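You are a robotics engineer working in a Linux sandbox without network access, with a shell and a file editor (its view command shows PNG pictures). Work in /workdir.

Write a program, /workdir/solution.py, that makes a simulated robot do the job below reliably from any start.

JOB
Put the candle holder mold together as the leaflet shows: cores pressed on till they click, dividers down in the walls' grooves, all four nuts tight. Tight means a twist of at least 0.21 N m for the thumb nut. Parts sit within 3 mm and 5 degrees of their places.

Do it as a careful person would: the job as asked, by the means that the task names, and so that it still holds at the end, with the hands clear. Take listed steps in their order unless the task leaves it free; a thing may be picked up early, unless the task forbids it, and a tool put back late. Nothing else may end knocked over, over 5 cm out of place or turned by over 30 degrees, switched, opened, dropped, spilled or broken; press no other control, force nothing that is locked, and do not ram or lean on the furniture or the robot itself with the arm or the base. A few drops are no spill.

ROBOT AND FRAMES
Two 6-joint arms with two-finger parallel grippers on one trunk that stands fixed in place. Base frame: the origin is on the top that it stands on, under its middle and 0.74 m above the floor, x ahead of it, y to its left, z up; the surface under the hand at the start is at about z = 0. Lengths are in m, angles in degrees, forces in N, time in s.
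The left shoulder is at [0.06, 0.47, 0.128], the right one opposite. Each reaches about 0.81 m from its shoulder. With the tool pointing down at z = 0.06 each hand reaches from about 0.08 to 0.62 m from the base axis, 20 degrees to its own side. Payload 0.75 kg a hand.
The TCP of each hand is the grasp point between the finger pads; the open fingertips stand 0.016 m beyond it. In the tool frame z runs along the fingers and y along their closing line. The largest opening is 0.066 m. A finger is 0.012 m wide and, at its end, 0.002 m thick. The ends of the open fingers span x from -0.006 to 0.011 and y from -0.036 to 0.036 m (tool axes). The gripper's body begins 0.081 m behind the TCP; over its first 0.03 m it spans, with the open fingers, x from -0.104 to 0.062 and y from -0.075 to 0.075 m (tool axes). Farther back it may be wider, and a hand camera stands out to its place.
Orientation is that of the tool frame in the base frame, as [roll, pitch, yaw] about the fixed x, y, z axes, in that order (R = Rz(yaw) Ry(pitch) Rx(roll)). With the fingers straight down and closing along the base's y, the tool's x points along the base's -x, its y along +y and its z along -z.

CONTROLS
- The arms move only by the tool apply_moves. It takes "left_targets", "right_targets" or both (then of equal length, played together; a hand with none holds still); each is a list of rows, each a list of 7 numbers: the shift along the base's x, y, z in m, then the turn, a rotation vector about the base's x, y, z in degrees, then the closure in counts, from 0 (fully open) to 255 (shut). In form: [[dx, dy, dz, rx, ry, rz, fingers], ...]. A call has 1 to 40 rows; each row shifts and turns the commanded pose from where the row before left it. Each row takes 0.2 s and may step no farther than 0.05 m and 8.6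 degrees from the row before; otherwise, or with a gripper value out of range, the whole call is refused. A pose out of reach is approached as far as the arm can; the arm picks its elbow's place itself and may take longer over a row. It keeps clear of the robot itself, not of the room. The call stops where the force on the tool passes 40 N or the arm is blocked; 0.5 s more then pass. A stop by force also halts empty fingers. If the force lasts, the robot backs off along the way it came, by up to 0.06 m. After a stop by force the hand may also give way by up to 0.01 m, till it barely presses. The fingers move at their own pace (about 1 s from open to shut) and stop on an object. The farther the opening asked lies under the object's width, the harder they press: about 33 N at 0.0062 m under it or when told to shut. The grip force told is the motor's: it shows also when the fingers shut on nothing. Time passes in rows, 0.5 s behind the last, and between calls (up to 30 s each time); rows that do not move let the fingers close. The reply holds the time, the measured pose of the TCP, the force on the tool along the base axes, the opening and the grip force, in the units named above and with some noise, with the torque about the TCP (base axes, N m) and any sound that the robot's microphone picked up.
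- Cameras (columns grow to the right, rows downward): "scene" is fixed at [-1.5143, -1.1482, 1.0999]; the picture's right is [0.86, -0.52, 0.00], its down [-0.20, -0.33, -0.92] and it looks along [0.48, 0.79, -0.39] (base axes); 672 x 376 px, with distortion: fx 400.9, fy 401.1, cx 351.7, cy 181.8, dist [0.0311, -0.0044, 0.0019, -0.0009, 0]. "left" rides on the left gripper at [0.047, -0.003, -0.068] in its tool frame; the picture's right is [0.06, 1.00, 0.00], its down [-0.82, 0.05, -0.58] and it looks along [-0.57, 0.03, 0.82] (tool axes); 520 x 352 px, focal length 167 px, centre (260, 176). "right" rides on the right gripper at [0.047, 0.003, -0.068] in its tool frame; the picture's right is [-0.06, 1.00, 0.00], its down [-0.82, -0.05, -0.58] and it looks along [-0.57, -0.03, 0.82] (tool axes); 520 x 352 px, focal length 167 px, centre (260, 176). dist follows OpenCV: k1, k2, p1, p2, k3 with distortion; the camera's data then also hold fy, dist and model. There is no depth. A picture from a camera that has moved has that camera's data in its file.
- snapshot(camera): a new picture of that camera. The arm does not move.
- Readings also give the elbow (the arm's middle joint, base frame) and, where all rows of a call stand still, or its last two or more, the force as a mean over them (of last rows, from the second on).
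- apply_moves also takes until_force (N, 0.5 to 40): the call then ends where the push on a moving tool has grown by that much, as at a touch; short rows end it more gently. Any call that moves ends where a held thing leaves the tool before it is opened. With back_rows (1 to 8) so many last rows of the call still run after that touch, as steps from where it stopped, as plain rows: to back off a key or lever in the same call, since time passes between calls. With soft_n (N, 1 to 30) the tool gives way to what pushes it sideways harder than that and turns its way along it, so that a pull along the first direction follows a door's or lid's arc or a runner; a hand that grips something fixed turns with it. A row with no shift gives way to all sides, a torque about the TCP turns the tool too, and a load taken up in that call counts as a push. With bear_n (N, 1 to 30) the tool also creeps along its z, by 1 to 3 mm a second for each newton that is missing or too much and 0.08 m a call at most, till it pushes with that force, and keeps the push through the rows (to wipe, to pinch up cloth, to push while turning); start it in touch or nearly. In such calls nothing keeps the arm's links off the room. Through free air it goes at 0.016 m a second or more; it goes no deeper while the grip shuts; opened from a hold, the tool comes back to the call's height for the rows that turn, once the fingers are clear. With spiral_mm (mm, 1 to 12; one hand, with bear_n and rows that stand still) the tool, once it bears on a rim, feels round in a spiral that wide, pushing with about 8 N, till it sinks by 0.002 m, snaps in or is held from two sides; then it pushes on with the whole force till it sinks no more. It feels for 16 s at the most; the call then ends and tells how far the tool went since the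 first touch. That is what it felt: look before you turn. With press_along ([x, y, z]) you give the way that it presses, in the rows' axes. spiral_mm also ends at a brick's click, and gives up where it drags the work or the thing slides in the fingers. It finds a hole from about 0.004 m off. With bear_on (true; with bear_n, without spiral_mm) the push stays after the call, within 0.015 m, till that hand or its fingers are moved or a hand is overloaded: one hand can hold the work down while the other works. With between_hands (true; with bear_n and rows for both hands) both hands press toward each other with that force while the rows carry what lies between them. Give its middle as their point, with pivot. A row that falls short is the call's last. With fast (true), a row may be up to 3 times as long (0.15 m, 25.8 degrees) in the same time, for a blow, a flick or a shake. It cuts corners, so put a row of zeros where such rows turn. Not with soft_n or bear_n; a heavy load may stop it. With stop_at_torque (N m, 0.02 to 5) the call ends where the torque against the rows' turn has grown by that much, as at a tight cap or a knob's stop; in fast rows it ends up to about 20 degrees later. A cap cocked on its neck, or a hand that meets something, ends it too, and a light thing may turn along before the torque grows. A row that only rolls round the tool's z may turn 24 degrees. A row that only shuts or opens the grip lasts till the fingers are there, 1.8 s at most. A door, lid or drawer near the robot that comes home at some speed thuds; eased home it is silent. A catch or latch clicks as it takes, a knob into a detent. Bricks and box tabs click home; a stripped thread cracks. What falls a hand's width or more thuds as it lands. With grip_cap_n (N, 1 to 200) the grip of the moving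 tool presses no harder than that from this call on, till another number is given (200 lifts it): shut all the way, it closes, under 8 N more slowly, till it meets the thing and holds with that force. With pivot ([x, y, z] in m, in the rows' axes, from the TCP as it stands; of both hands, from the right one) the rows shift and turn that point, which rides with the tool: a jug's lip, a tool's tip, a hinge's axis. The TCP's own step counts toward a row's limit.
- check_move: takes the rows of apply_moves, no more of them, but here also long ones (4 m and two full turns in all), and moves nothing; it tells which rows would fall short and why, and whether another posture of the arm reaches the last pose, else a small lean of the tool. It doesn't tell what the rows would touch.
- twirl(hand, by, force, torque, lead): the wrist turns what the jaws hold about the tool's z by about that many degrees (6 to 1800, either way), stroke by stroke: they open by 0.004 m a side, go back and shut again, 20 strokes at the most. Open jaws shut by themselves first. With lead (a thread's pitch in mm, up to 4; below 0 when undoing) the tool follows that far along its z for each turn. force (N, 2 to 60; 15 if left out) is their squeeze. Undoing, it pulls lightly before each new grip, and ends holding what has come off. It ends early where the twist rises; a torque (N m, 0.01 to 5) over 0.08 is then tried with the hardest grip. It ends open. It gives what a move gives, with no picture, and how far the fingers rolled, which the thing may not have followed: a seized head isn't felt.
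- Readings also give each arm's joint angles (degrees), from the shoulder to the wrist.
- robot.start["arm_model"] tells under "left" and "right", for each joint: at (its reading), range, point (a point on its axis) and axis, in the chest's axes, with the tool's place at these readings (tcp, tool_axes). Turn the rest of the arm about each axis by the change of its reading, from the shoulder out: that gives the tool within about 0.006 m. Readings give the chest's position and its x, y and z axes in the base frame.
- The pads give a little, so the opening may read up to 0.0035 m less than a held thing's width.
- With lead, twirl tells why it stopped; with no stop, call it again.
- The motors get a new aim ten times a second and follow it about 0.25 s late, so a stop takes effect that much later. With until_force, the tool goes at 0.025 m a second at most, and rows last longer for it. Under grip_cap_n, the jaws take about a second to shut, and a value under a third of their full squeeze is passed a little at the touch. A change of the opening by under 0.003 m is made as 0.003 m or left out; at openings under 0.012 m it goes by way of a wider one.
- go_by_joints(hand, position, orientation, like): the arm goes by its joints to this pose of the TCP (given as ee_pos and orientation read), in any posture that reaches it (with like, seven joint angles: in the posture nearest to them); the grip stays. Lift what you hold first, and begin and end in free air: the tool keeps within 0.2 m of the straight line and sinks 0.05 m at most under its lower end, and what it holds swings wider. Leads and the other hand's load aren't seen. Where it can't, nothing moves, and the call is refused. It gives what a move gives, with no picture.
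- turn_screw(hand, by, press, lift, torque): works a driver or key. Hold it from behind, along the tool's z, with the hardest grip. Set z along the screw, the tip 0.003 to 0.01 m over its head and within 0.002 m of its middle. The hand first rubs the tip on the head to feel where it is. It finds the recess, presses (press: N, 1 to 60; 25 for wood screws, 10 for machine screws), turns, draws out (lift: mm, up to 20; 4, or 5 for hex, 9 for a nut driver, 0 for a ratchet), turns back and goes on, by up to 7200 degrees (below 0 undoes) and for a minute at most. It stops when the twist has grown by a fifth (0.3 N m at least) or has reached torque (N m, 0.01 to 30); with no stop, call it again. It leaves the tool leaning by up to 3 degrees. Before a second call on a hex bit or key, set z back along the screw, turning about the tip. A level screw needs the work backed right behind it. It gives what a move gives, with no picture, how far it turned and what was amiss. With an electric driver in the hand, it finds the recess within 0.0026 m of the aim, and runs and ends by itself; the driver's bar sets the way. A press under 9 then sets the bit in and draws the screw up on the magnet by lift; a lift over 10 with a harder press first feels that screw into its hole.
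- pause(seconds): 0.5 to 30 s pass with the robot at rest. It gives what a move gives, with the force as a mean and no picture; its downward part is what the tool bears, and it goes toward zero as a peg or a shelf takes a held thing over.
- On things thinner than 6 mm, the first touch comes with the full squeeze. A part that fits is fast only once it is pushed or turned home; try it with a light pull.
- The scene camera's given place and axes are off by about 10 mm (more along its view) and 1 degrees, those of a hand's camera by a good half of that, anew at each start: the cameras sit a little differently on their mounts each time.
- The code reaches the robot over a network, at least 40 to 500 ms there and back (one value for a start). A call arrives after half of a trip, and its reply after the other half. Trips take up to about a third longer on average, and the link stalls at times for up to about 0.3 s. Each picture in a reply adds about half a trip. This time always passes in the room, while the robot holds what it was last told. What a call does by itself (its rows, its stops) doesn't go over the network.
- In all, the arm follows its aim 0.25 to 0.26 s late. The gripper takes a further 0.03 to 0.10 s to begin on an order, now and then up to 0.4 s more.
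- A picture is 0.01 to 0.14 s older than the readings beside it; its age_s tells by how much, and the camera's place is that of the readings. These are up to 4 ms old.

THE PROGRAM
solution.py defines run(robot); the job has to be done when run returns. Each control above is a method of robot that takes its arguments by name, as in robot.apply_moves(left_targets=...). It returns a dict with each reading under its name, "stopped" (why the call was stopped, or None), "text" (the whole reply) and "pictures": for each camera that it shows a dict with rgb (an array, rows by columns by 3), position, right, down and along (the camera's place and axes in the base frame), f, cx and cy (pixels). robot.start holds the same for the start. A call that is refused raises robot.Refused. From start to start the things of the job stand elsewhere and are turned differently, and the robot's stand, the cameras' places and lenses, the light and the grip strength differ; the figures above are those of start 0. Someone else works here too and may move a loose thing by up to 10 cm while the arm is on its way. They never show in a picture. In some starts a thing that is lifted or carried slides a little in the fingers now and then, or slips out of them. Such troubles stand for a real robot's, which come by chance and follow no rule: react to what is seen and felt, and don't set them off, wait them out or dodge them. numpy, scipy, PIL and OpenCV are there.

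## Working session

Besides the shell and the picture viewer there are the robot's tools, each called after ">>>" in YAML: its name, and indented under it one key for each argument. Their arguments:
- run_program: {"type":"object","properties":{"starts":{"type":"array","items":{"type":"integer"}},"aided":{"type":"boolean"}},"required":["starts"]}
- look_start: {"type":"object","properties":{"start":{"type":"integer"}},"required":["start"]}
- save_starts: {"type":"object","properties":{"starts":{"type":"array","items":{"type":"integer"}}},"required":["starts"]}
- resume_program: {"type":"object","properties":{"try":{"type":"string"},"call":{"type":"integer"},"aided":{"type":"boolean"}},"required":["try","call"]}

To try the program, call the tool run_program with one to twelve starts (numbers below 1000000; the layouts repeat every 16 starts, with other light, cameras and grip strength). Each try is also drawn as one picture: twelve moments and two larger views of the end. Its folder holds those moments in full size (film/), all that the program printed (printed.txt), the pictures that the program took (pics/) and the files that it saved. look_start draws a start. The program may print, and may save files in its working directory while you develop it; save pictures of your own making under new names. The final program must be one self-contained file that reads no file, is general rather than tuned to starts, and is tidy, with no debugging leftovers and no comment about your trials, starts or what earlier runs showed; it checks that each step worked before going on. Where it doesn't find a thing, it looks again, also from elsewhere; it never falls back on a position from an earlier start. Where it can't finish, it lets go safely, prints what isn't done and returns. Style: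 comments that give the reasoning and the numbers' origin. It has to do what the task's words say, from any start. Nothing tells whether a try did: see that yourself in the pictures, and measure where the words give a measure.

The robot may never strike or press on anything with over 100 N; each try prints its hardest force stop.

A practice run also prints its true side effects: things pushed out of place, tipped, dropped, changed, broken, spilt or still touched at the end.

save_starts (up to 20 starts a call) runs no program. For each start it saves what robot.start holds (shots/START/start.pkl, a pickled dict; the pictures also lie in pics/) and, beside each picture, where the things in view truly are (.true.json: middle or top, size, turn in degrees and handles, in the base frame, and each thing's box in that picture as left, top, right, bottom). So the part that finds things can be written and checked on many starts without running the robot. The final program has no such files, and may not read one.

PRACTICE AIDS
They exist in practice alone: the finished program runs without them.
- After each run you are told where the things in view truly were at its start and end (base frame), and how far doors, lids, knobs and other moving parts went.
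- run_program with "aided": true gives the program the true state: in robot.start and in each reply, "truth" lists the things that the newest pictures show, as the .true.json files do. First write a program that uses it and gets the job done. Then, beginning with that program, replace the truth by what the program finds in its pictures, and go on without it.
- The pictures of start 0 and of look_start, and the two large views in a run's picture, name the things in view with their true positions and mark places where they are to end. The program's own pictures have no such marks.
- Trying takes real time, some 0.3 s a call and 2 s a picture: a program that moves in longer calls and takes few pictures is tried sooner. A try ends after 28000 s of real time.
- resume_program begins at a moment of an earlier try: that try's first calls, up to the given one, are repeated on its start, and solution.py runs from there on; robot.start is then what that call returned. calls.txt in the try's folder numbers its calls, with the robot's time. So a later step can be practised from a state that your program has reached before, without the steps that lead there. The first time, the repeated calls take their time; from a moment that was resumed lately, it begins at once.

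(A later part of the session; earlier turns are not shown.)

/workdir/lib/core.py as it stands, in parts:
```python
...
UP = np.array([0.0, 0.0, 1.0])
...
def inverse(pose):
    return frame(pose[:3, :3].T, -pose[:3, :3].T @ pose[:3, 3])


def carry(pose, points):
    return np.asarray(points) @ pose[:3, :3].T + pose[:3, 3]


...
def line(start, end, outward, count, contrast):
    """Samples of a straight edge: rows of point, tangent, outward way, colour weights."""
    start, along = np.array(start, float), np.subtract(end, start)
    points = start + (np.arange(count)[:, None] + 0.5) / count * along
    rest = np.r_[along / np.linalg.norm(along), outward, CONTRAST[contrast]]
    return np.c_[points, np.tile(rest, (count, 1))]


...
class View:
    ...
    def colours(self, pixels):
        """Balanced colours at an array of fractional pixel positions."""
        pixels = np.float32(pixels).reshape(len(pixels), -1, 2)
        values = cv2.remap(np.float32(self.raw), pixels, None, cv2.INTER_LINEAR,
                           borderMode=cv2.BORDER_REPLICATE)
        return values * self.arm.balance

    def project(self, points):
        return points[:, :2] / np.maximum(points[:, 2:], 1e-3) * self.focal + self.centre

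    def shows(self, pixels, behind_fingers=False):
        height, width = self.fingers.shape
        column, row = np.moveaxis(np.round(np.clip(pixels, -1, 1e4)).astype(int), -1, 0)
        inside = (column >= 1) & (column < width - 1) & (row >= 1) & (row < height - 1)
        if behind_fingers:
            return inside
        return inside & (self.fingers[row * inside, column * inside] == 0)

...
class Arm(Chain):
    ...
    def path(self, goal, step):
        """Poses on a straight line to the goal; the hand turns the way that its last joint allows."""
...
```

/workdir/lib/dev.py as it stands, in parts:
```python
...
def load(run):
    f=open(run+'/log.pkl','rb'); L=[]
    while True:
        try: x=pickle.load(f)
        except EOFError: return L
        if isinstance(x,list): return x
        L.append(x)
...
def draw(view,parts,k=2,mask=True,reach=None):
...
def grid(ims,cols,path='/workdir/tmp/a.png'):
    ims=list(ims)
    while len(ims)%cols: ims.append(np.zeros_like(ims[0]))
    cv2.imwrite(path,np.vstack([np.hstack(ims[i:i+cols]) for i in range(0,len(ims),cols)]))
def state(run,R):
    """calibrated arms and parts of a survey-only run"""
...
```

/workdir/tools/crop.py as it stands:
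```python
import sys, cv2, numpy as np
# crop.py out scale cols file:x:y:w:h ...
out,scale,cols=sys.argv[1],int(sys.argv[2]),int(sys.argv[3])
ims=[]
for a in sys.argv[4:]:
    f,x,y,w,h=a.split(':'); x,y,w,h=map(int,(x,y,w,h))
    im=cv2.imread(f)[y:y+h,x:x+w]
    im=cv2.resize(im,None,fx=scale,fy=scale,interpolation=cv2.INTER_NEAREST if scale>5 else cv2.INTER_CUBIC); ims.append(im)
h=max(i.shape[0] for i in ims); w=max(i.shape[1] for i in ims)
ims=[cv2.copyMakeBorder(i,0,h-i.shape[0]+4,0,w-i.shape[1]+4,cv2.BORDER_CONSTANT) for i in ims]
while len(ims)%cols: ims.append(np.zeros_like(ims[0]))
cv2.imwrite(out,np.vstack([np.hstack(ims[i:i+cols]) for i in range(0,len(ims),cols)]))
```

```bash
cd /workdir; cut -c1-200 runs/015_start4/log.txt | grep -v '<' | sed -e 's/  */ /g' | awk 'NF>3' | head -40
```

```text
[46] 0.09 0.049 -220 every row is in reach
[46] 0.09 0.049 -200 every row is in reach
[46] 0.09 0.049 -180 every row is in reach
[46] 0.09 0.049 -160 every row is in reach
[46] 0.09 0.049 -140 every row is in reach
[46] 0.09 0.049 -120 every row is in reach
[46] 0.09 0.049 -100 every row is in reach
[46] 0.09 0.049 -80 every row is in reach
[46] 0.09 0.049 -60 every row is in reach
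[46] 0.09 0.049 -40 every row is in reach
[46] 0.09 0.049 -20 every row is in reach
[46] 0.09 0.049 0 every row is in reach
[46] 0.09 0.049 20 every row is in reach
[46] 0.09 0.049 40 every row is in reach
[46] 0.09 0.049 60 every row is in reach
[46] 0.09 0.049 80 every row is in reach
[46] 0.09 0.049 100 left hand would fall short: row 3 (row 3: joint 6 at its end (1 is at the shoulder); short by 0.096 m and 1.0 degrees; another posture of the arm reaches the last pose)
[46] 0.115 0.07 -220 every row is in reach
[46] 0.115 0.07 -200 every row is in reach
[46] 0.115 0.07 -180 every row is in reach
[46] 0.115 0.07 -160 every row is in reach
[46] 0.115 0.07 -140 every row is in reach
[46] 0.115 0.07 -120 every row is in reach
[46] 0.115 0.07 -100 every row is in reach
[46] 0.115 0.07 -80 every row is in reach
[46] 0.115 0.07 -60 every row is in reach
[46] 0.115 0.07 -40 every row is in reach
[46] 0.115 0.07 -20 every row is in reach
[46] 0.115 0.07 0 every row is in reach
[46] 0.115 0.07 20 every row is in reach
[46] 0.115 0.07 40 every row is in reach
[46] 0.115 0.07 60 every row is in reach
[46] 0.115 0.07 80 every row is in reach
[46] 0.115 0.07 100 left hand would fall short: row 3 (row 3: joint 6 at its end (1 is at the shoulder); short by 0.055 m and 1.0 degrees; no clear posture reaches the last pose from here; it does wit
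[46] 0.125 0.09 -220 every row is in reach
[46] 0.125 0.09 -200 every row is in reach
[46] 0.125 0.09 -180 every row is in reach
[46] 0.125 0.09 -160 every row is in reach
[46] 0.125 0.09 -140 every row is in reach
[46] 0.125 0.09 -120 every row is in reach
```

```bash
cd /workdir; for s in 0 1 2 3 4 5 6 7 9 10 11 15; do echo $s; done | xargs -P2 -I{} sh -c 'OMP_NUM_THREADS=1 python tools/t_cal.py runs/015_start{} > tmp/cal{}.txt 2>&1'; for s in 0 1 2 3 4 5 6 7 9 10 11 15; do echo "== $s: $(grep -E '^(wall|core|nut|divider) [0-9]+ ' tmp/cal$s.txt | awk '{printf "%s ", $2}') $(grep good tmp/cal$s.txt | tr -d ', ' | cut -c1-28)"; python - <<E
import re
L=[l for l in open('tmp/cal$s.txt') if re.match(r'(plate|wall|core|nut|divider) \[',l)]
import numpy as np
e=[np.array(re.findall(r'\[([^\]]*)\]',l)[1].split(),float) for l in L]
print('   n',len(L),'maxerr',np.abs(e).max(0) if L else open('tmp/cal$s.txt').read()[-300:],'minshare',min([float(l.split()[-1]) for l in L] or [0]), 'minedges',min([int(l.split()[-2]) for l in L] or [0]))
E
done
```

```text
== 0: 2 3 4 4  good[00011111111001111111]2.
   n 14 maxerr [2.47 3.24] minshare 0.85 minedges 212
== 1: 2 3 4 4  good[00011111111001111111]3.
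   n 14 maxerr [5.39 2.68] minshare 0.86 minedges 96
== 2: 2 3 4 4  good[00011111110001111111]5.
   n 14 maxerr [8.86 5.15] minshare 0.84 minedges 258
== 3: 2 3 4 4  good[00011111111001111111]4.
   n 14 maxerr [4.27 3.41] minshare 0.85 minedges 227
== 4: 2 3 3 4  good[10011111110001111111]4.
   n 13 maxerr [9.76 3.64] minshare 0.88 minedges 196
== 5: 2 3 4 4  good[10011111110001011111]5.
   n 14 maxerr [2.74 3.27] minshare 0.8 minedges 252
== 6: 2 3 4 4  good[00010111111001011111]6.
   n 14 maxerr [3.29 4.31] minshare 0.87 minedges 151
== 7: 2 3 4 4  good[00010111111011111111]4.
   n 14 maxerr [4.8  3.51] minshare 0.88 minedges 163
== 9: 2 3 3 4  good[00010111110001111111]7.
   n 13 maxerr [5.26 2.13] minshare 0.81 minedges 95
== 10: 2 3 4 4  good[10011111110001011111]6.
   n 14 maxerr [4.3  3.25] minshare 0.85 minedges 306
== 11: 2 3 4 4  good[10011111111001011111]7.
   n 14 maxerr [6.14 4.37] minshare 0.79 minedges 138
== 15: 2 3 4 4  good[00011111111001011111]5.
   n 14 maxerr [2.67 0.85] minshare 0.81 minedges 202
```

```bash
cd /workdir; grep -c "every row" runs/015_start4/log.txt; grep -v "every row" runs/015_start4/log.txt | grep -v '<' | cut -c1-140 | tail -4; tail -n 20 tmp/cal2.txt; tail -n 19 tmp/cal4.txt; python - <<'E'
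import sys; sys.path.insert(0,'lib'); sys.path.insert(0,'tools')
import dev
from core import *
ims=[]
for s in (4,9):
    arms,V,parts=dev.state(f'015_start{s}',None)
    for i in (12,13,14): ims.append(dev.draw(V[i],parts,1))
dev.grid(ims,3)
E
```

```text
65
[46] 0.09 0.049 100 left hand would fall short: row 3 (row 3: joint 6 at its end (1 is at the shoulder); short by 0.096 m and 1.0 degrees; a
[46] 0.115 0.07 100 left hand would fall short: row 3 (row 3: joint 6 at its end (1 is at the shoulder); short by 0.055 m and 1.0 degrees; n
[46] 0.125 0.09 100 left hand would fall short: row 3 (row 3: joint 6 at its end (1 is at the shoulder); short by 0.035 m and 1.0 degrees; n
core 3 9.5
nut 4 11.0
divider 4 13.5
left [ 0.57  0.06 -0.07 -0.16 -2.79  0.26] [ 41.03  -3.77 -65.83] [ 0.09 -0.12 -0.05]
right [ 0.71  0.13 -0.29 -3.56 -0.22 -0.02] [ 52.53   5.4  -74.16] [-0.02  0.06 -0.09]
15.966529846191406
plate [195.  42.] [ 6.2  -2.02] -1.0 1695 0.94
wall [347. 262.] [ 7.59 -2.82] -0.4 1195 0.95
wall [443. 340.] [ 7.95 -3.34] -0.4 941 0.95
core [351. 202.] [ 7.82 -3.19]  463 0.9
core [360. -71.] [ 5.57 -3.82]  517 0.84
core [438. 419.] [ 8.86 -2.89]  283 0.89
nut [426.  20.] [ 6.23 -4.15]  452 0.97
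nut [ 144. -190.] [ 3.67 -2.11]  411 0.92
nut [ 448. -372.] [ 3.9  -5.15]  304 0.89
nut [ 204. -286.] [ 3.56 -3.1 ]  258 0.87
divider [ 333. -209.] [ 4.35 -3.81] 179.7 462 0.97
divider [ 297. -208.] [ 4.28 -3.44] 179.8 506 0.96
divider [ 225. -208.] [ 4.   -2.94] 179.7 481 0.91
divider [ 261. -208.] [ 4.22 -3.39] 179.8 458 0.88
core 3 10.6
nut 3 12.5
divider 4 15.1
left [ 0.2   0.48 -0.49 -1.71 -0.65 -4.84] [ 47.62  -1.01 -71.71] [ 0.17 -0.24  0.31]
right [ 0.66  0.   -0.07 -0.95 -2.87 -0.24] [ 46.64   3.74 -62.24] [-0.4  -0.4   0.16]
18.102099657058716
plate [232.  69.] [5.63 0.7 ] -179.7 1687 0.91
wall [337. 241.] [4.66 1.59] 0.0 1540 0.97
wall [456. 381.] [3.65 3.64] 0.1 942 0.93
core [482.  96.] [6.31 3.03]  574 0.96
core [ 249. -117.] [6.98 0.65]  608 0.9
core [ 428. -147.] [8.09 1.68]  469 0.88
nut [ 523. -230.] [8.84 2.93]  463 0.92
nut [ 149. -240.] [8.46 0.45]  196 0.92
nut [ 409. -306.] [9.76 1.56]  299 0.88
divider [ 351. -203.] [8.24 1.63] -179.4 430 0.96
divider [ 315. -204.] [8.1  1.34] -179.4 455 0.95
divider [ 279. -204.] [8.15 0.99] -179.6 461 0.95
divider [ 387. -203.] [8.38 1.69] -179.3 318 0.94
```

View /workdir/tmp/a.png

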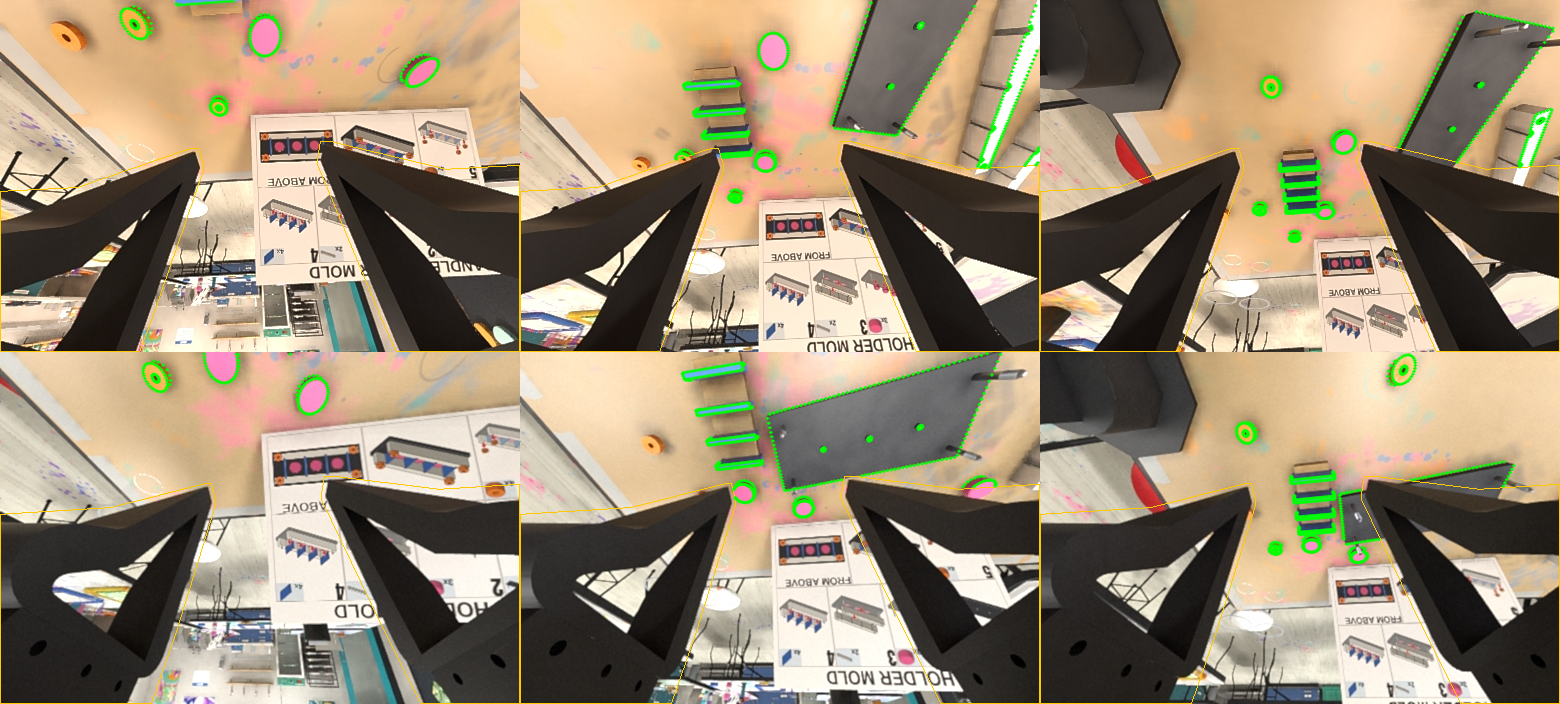

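```bash
cd /workdir; python - <<'E'
import sys; sys.path.insert(0,'lib'); sys.path.insert(0,'tools')
import dev
from core import *
for s,xy in ((4,(.408,-.308)),(4,(.417,-.4)),(9,(.296,-.351))):
    arms,V,parts=dev.state(f'015_start{s}',None)
    for i,v in enumerate(V):
        P=[(xy[0]+.009*np.cos(a),xy[1]+.009*np.sin(a),.014) for a in np.arange(6)]
        X=carry(inverse(v.camera),P); U=v.project(X)
        if v.shows(U).all() and X[0,2]>.02:
            c=np.median(v.colours(U)[:,0],0); print(s,i,c.round(),np.round([c[0]/c[1],c[2]/c[1]],2),(c/v.arm.balance).round())
# views that show the mast
ims=[]
for s in (4,2):
    arms,V,parts=dev.state(f'015_start{s}',None)
    for i,v in enumerate(V):
        X=carry(inverse(v.camera),[(0,0,.1),(0,0,.17)]); U=v.project(X)
        if v.shows(U).all() and X[0,2]>.02:
            im=dev.draw(v,[],1,mask=False)
            for r,z in((.065,0),(.065,.03),(.03,.1),(.03,.15),(.03,.2)):
                a=np.arange(24)/24*6.283; X=carry(inverse(v.camera),np.c_[r*np.cos(a),r*np.sin(a),a*0+z])
                for u in v.project(X)[X[:,2]>.02]: cv2.circle(im,tuple(np.clip(u,-9,999).astype(int)),1,(0,255,0),-1)
            ims.append(im)
print(len(ims)); dev.grid(ims[:6],3)
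E
python tools/crop.py tmp/b.png 5 1 start0/pics/000_scene.png:440:90:200:180 2>&1 | tail -1
```

```text
4 7 [220. 147. 100.] [1.5  0.68] [225. 153. 104.]
4 10 [188. 138.  52.] [1.36 0.38] [255. 173.  62.]
4 12 [188. 139.  60.] [1.35 0.43] [254. 174.  71.]
4 14 [188. 141.  64.] [1.33 0.45] [254. 176.  76.]
4 15 [184. 140.  78.] [1.31 0.56] [250. 175.  93.]
4 7 [231. 164. 101.] [1.41 0.62] [236. 170. 105.]
4 10 [188. 141.  56.] [1.34 0.4 ] [255. 176.  67.]
4 11 [188. 154.  59.] [1.22 0.38] [255. 192.  70.]
4 12 [188. 144.  68.] [1.3  0.47] [254. 180.  81.]
4 13 [187. 152.  75.] [1.23 0.49] [253. 189.  89.]
4 15 [187. 139.  79.] [1.34 0.57] [253. 174.  94.]
9 7 [215. 161.  87.] [1.33 0.54] [246. 178.  96.]
9 8 [218. 161.  95.] [1.36 0.59] [249. 177. 105.]
9 10 [188. 162.  83.] [1.16 0.51] [254. 213. 110.]
9 13 [188. 145.  79.] [1.3  0.54] [255. 191. 104.]
9 15 [187. 133.  78.] [1.41 0.58] [253. 175. 103.]
9 16 [188. 129.  70.] [1.46 0.55] [255. 170.  94.]
3
```

View /workdir/tmp/a.png

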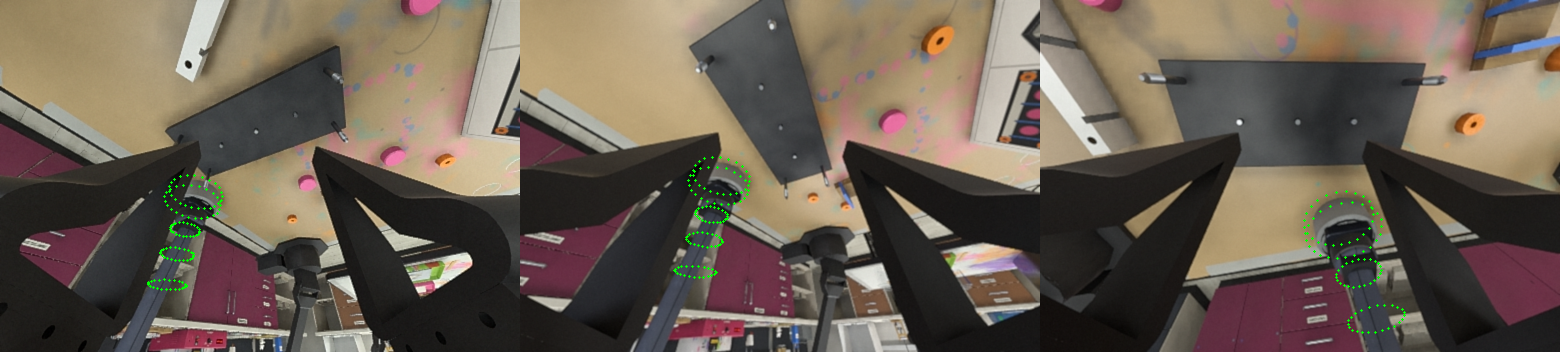

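```bash
cd /workdir; python - <<'E'
import sys; sys.path.insert(0,'lib'); sys.path.insert(0,'tools')
import dev
from core import *
ims=[]
for s in (2,0,11,3):
    arms,V,parts=dev.state(f'015_start{s}',None)
    for i,v in enumerate(V):
        X=carry(inverse(v.camera),[(0,0,.02),(0,0,.17)]); U=v.project(X)
        if v.shows(U).all() and X[0,2]>.02:
            # resample on the vertical plane through the mast that faces the camera
            d=v.camera[:2,3]/np.linalg.norm(v.camera[:2,3]); t=np.array([-d[1],d[0],0])
            zz,ss=np.mgrid[.3:-.03:-.0005,-.09:.09:.0005]
            P=ss[...,None]*t+zz[...,None]*UP
            U=v.project(carry(inverse(v.camera),P.reshape(-1,3))).reshape(*zz.shape,2).astype(np.float32)
            im=cv2.remap(v.raw[:,:,::-1].copy(),U,None,cv2.INTER_CUBIC); im=np.uint8(255*(im/255)**.6)
            for z in np.arange(0,.3,.05): cv2.line(im,(0,int((.3-z)*2000)),(20,int((.3-z)*2000)),(0,255,0))
            for x in(-.04,-.02,.02,.04): im[::8,int((x+.09)*2000)]=(0,255,0)
            cv2.putText(im,str(v.camera[:3,3].round(2)),(2,15),0,.5,(0,255,255)); ims.append(im)
print(len(ims)); dev.grid(ims[:4],4)
E
```

```text
4
```

View /workdir/tmp/a.png

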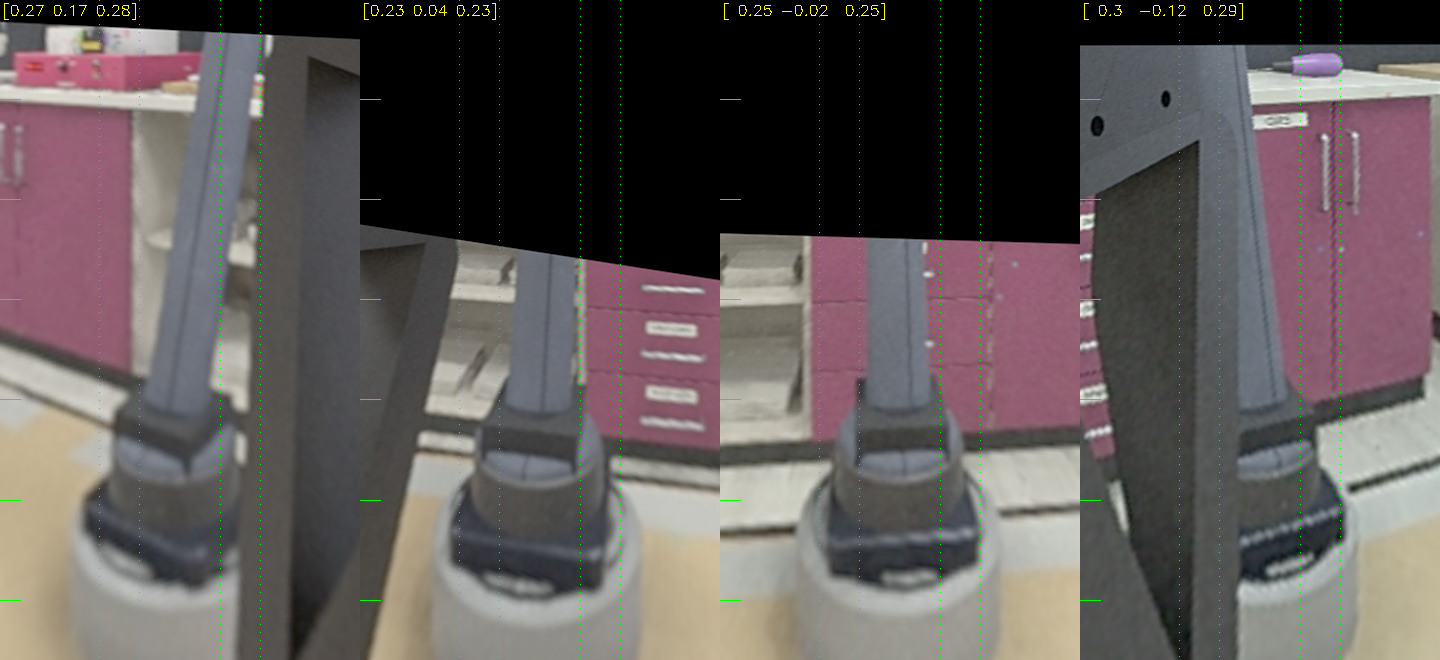

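```bash
cd /workdir; grep -E "truth core|snap|enter|push|press" runs/012_start8/log.txt | cut -c1-150 | awk 'NR<=34'; python - <<'E'
import sys; sys.path.insert(0,'lib'); sys.path.insert(0,'tools')
import dev,pickle
from core import *
shots,_=pickle.load(open('runs/014_start8/shots.pkl','rb'))
v=[s for s in shots if s[0]=='over'][-1]; parts=v[2]; v=v[1]
ims=[]
for z in (.006,.012,.018):
    xx,yy=np.mgrid[.36:.18:-.0005,-.14:-.27:-.0005]
    U=v.project(carry(inverse(v.camera),np.c_[xx.ravel(),yy.ravel(),np.full(xx.size,z)])).reshape(*xx.shape,2).astype(np.float32)
    im=cv2.remap(v.raw[:,:,::-1].copy(),U,None,cv2.INTER_CUBIC)
    for x in (.22,.256,.292,.328): im[int((.36-x)*2000),::6]=(0,255,0)
    for y in (-.206-.0355,-.206+.0355): im[::6,int((-.14-y)*2000)]=(0,255,0)
    ims.append(im)
dev.grid(ims,3)
E
```

```text
[11]    truth core [0.378, 0.053, 0.057] -79.0 0 [0.048, 0.066]
[14]    truth core [0.191, 0.139, 0.086] -79.0 1 [0.076, 0.096]
[16]    truth core [0.191, 0.137, 0.045] -79.0 1 [0.035, 0.055]
[28] push 6 tcp [192.67 134.51  48.28] err [ -0.3    0.63 -11.89] [-0.01 -0.17  0.03] F [-0.2  2.6  7.6] op 38.1 30.1 t 197.3
[29] push 9 tcp [192.67 134.51  48.28] err [ -0.3    0.63 -11.89] [-0.01 -0.17  0.03] F [ 0.2  2.6 10.3] op 38.1 30.3 t 198.9
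[30] push 9 tcp [192.67 134.51  48.18] err [ -0.31   0.63 -11.79] [-0.01 -0.17  0.03] F [-0.3  2.6  9. ] op 38.1 29.9 t 200.5
[32] push 12 tcp [191.6  134.97  49.08] err [  0.76   0.17 -12.69] [ 0.08 -0.87  0.1 ] F [ 2.1 -1.6  1.8] op 38.1 30.4 t 203.4
[33] push 15 tcp [189.97 137.13  44.19] err [ 2.39 -1.99 -7.8 ] [ 0.28 -1.87  0.19] F [-1.5  2.3  9.3] op 38.1 29.5 t 205.0
[34]    < apply_moves None ['heard: snap']
[34] push 18 tcp [189.57 137.91  41.89] err [ 2.8  -2.78 -5.5 ] [ 0.39 -2.27  0.19] F [-1.1  1.8 16.8] op 38.1 30.3 t 206.7
[36]    truth core [0.19, 0.138, 0.026] -83.0 0 [0.017, 0.035]
[39]    truth core [0.19, 0.138, 0.026] -83.0 0 [0.017, 0.035]
[47]    truth core [0.376, -0.016, 0.051] -74.0 0 [0.042, 0.06]
[50]    truth core [0.189, 0.071, 0.084] -74.0 2 [0.074, 0.093]
[52]    truth core [0.187, 0.07, 0.041] -74.0 1 [0.032, 0.051]
[65] push 6 tcp [193.26  66.66  46.1 ] err [-1.91 -0.49 -8.01] [ 0.03 -0.3  -0.02] F [ 0.6 -0.2  6.9] op 38.800000000000004 32.7 t 305.4
[66] push 9 tcp [193.37  66.65  46.01] err [-2.01 -0.48 -7.92] [-0.07 -0.3   0.08] F [-0.6  1.8 12.9] op 38.800000000000004 32.6 t 307.0
[67] push 9 tcp [193.37  66.65  46.01] err [-2.01 -0.48 -7.92] [-0.07 -0.3   0.08] F [ 0.2  2.2 14.3] op 38.800000000000004 32.8 t 308.6
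[81] push 6 tcp [191.85  68.03  45.61] err [-0.49 -1.87 -7.52] [-0.07 -0.6   0.17] F [-0.3  1.1  3. ] op 38.800000000000004 32.4 t 377.4
[82] push 9 tcp [191.71  67.11  39.94] err [-0.35 -0.95 -1.85] [-0.16 -0.8   0.3 ] F [ 0.2 -4.6  1.4] op 38.800000000000004 32.6 t 379.0
[83] push 9 tcp [191.62  67.12  38.94] err [-0.27 -0.96 -0.85] [-0.16 -0.7   0.31] F [-0.7 -0.5  9.6] op 38.800000000000004 32.7 t 380.6
[84] push 12 tcp [191.72  67.12  38.64] err [-0.37 -0.96 -0.55] [-0.16 -0.7   0.31] F [-0.1 -0.5 15.8] op 38.800000000000004 32.7 t 382.1
[85]    < apply_moves None ['heard: snap']
[85] push 15 tcp [191.63  67.02  37.65] err [-0.27 -0.85  0.44] [-0.16 -0.8   0.31] F [-0.4  0.5 19.1] op 38.800000000000004 31.9 t 383.7
[87]    truth core [0.19, 0.07, 0.026] -74.0 0 [0.017, 0.035]
[90]    truth core [0.19, 0.07, 0.026] -74.0 0 [0.017, 0.035]
[101]    truth core [0.146, -0.171, 0.061] 143.0 0 [0.051, 0.07]
[104]    truth core [0.19, 0.002, 0.088] 143.0 0 [0.079, 0.097]
[106]    truth core [0.19, 0.001, 0.048] 143.0 0 [0.039, 0.057]
[119] push 6 tcp [186.93   3.43  49.38] err [  3.5   -2.17 -11.88] [-0.17  0.48  0.12] F [0.3 0.2 1.6] op 38.3 32.4 t 506.6
[120] push 9 tcp [186.92   2.52  45.99] err [ 3.51 -1.26 -8.49] [-0.15  0.28  0.22] F [ 1.1 -0.6  5.3] op 38.3 33.7 t 508.2
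[121] push 9 tcp [186.92   2.52  45.99] err [ 3.51 -1.27 -8.49] [-0.14  0.18  0.12] F [-0.5 -2.2  5.4] op 38.3 32.9 t 509.7
[135] push 6 tcp [188.3    1.73  48.2 ] err [  2.13  -0.47 -10.69] [-0.13  0.09  0.23] F [1.  0.2 0.7] op 38.3 32.6 t 582.5
[136] push 9 tcp [188.     1.02  45.81] err [ 2.44  0.23 -8.31] [-0.1  -0.21  0.23] F [ 0.2 -0.5  6.8] op 38.3 32.8 t 584.1
```

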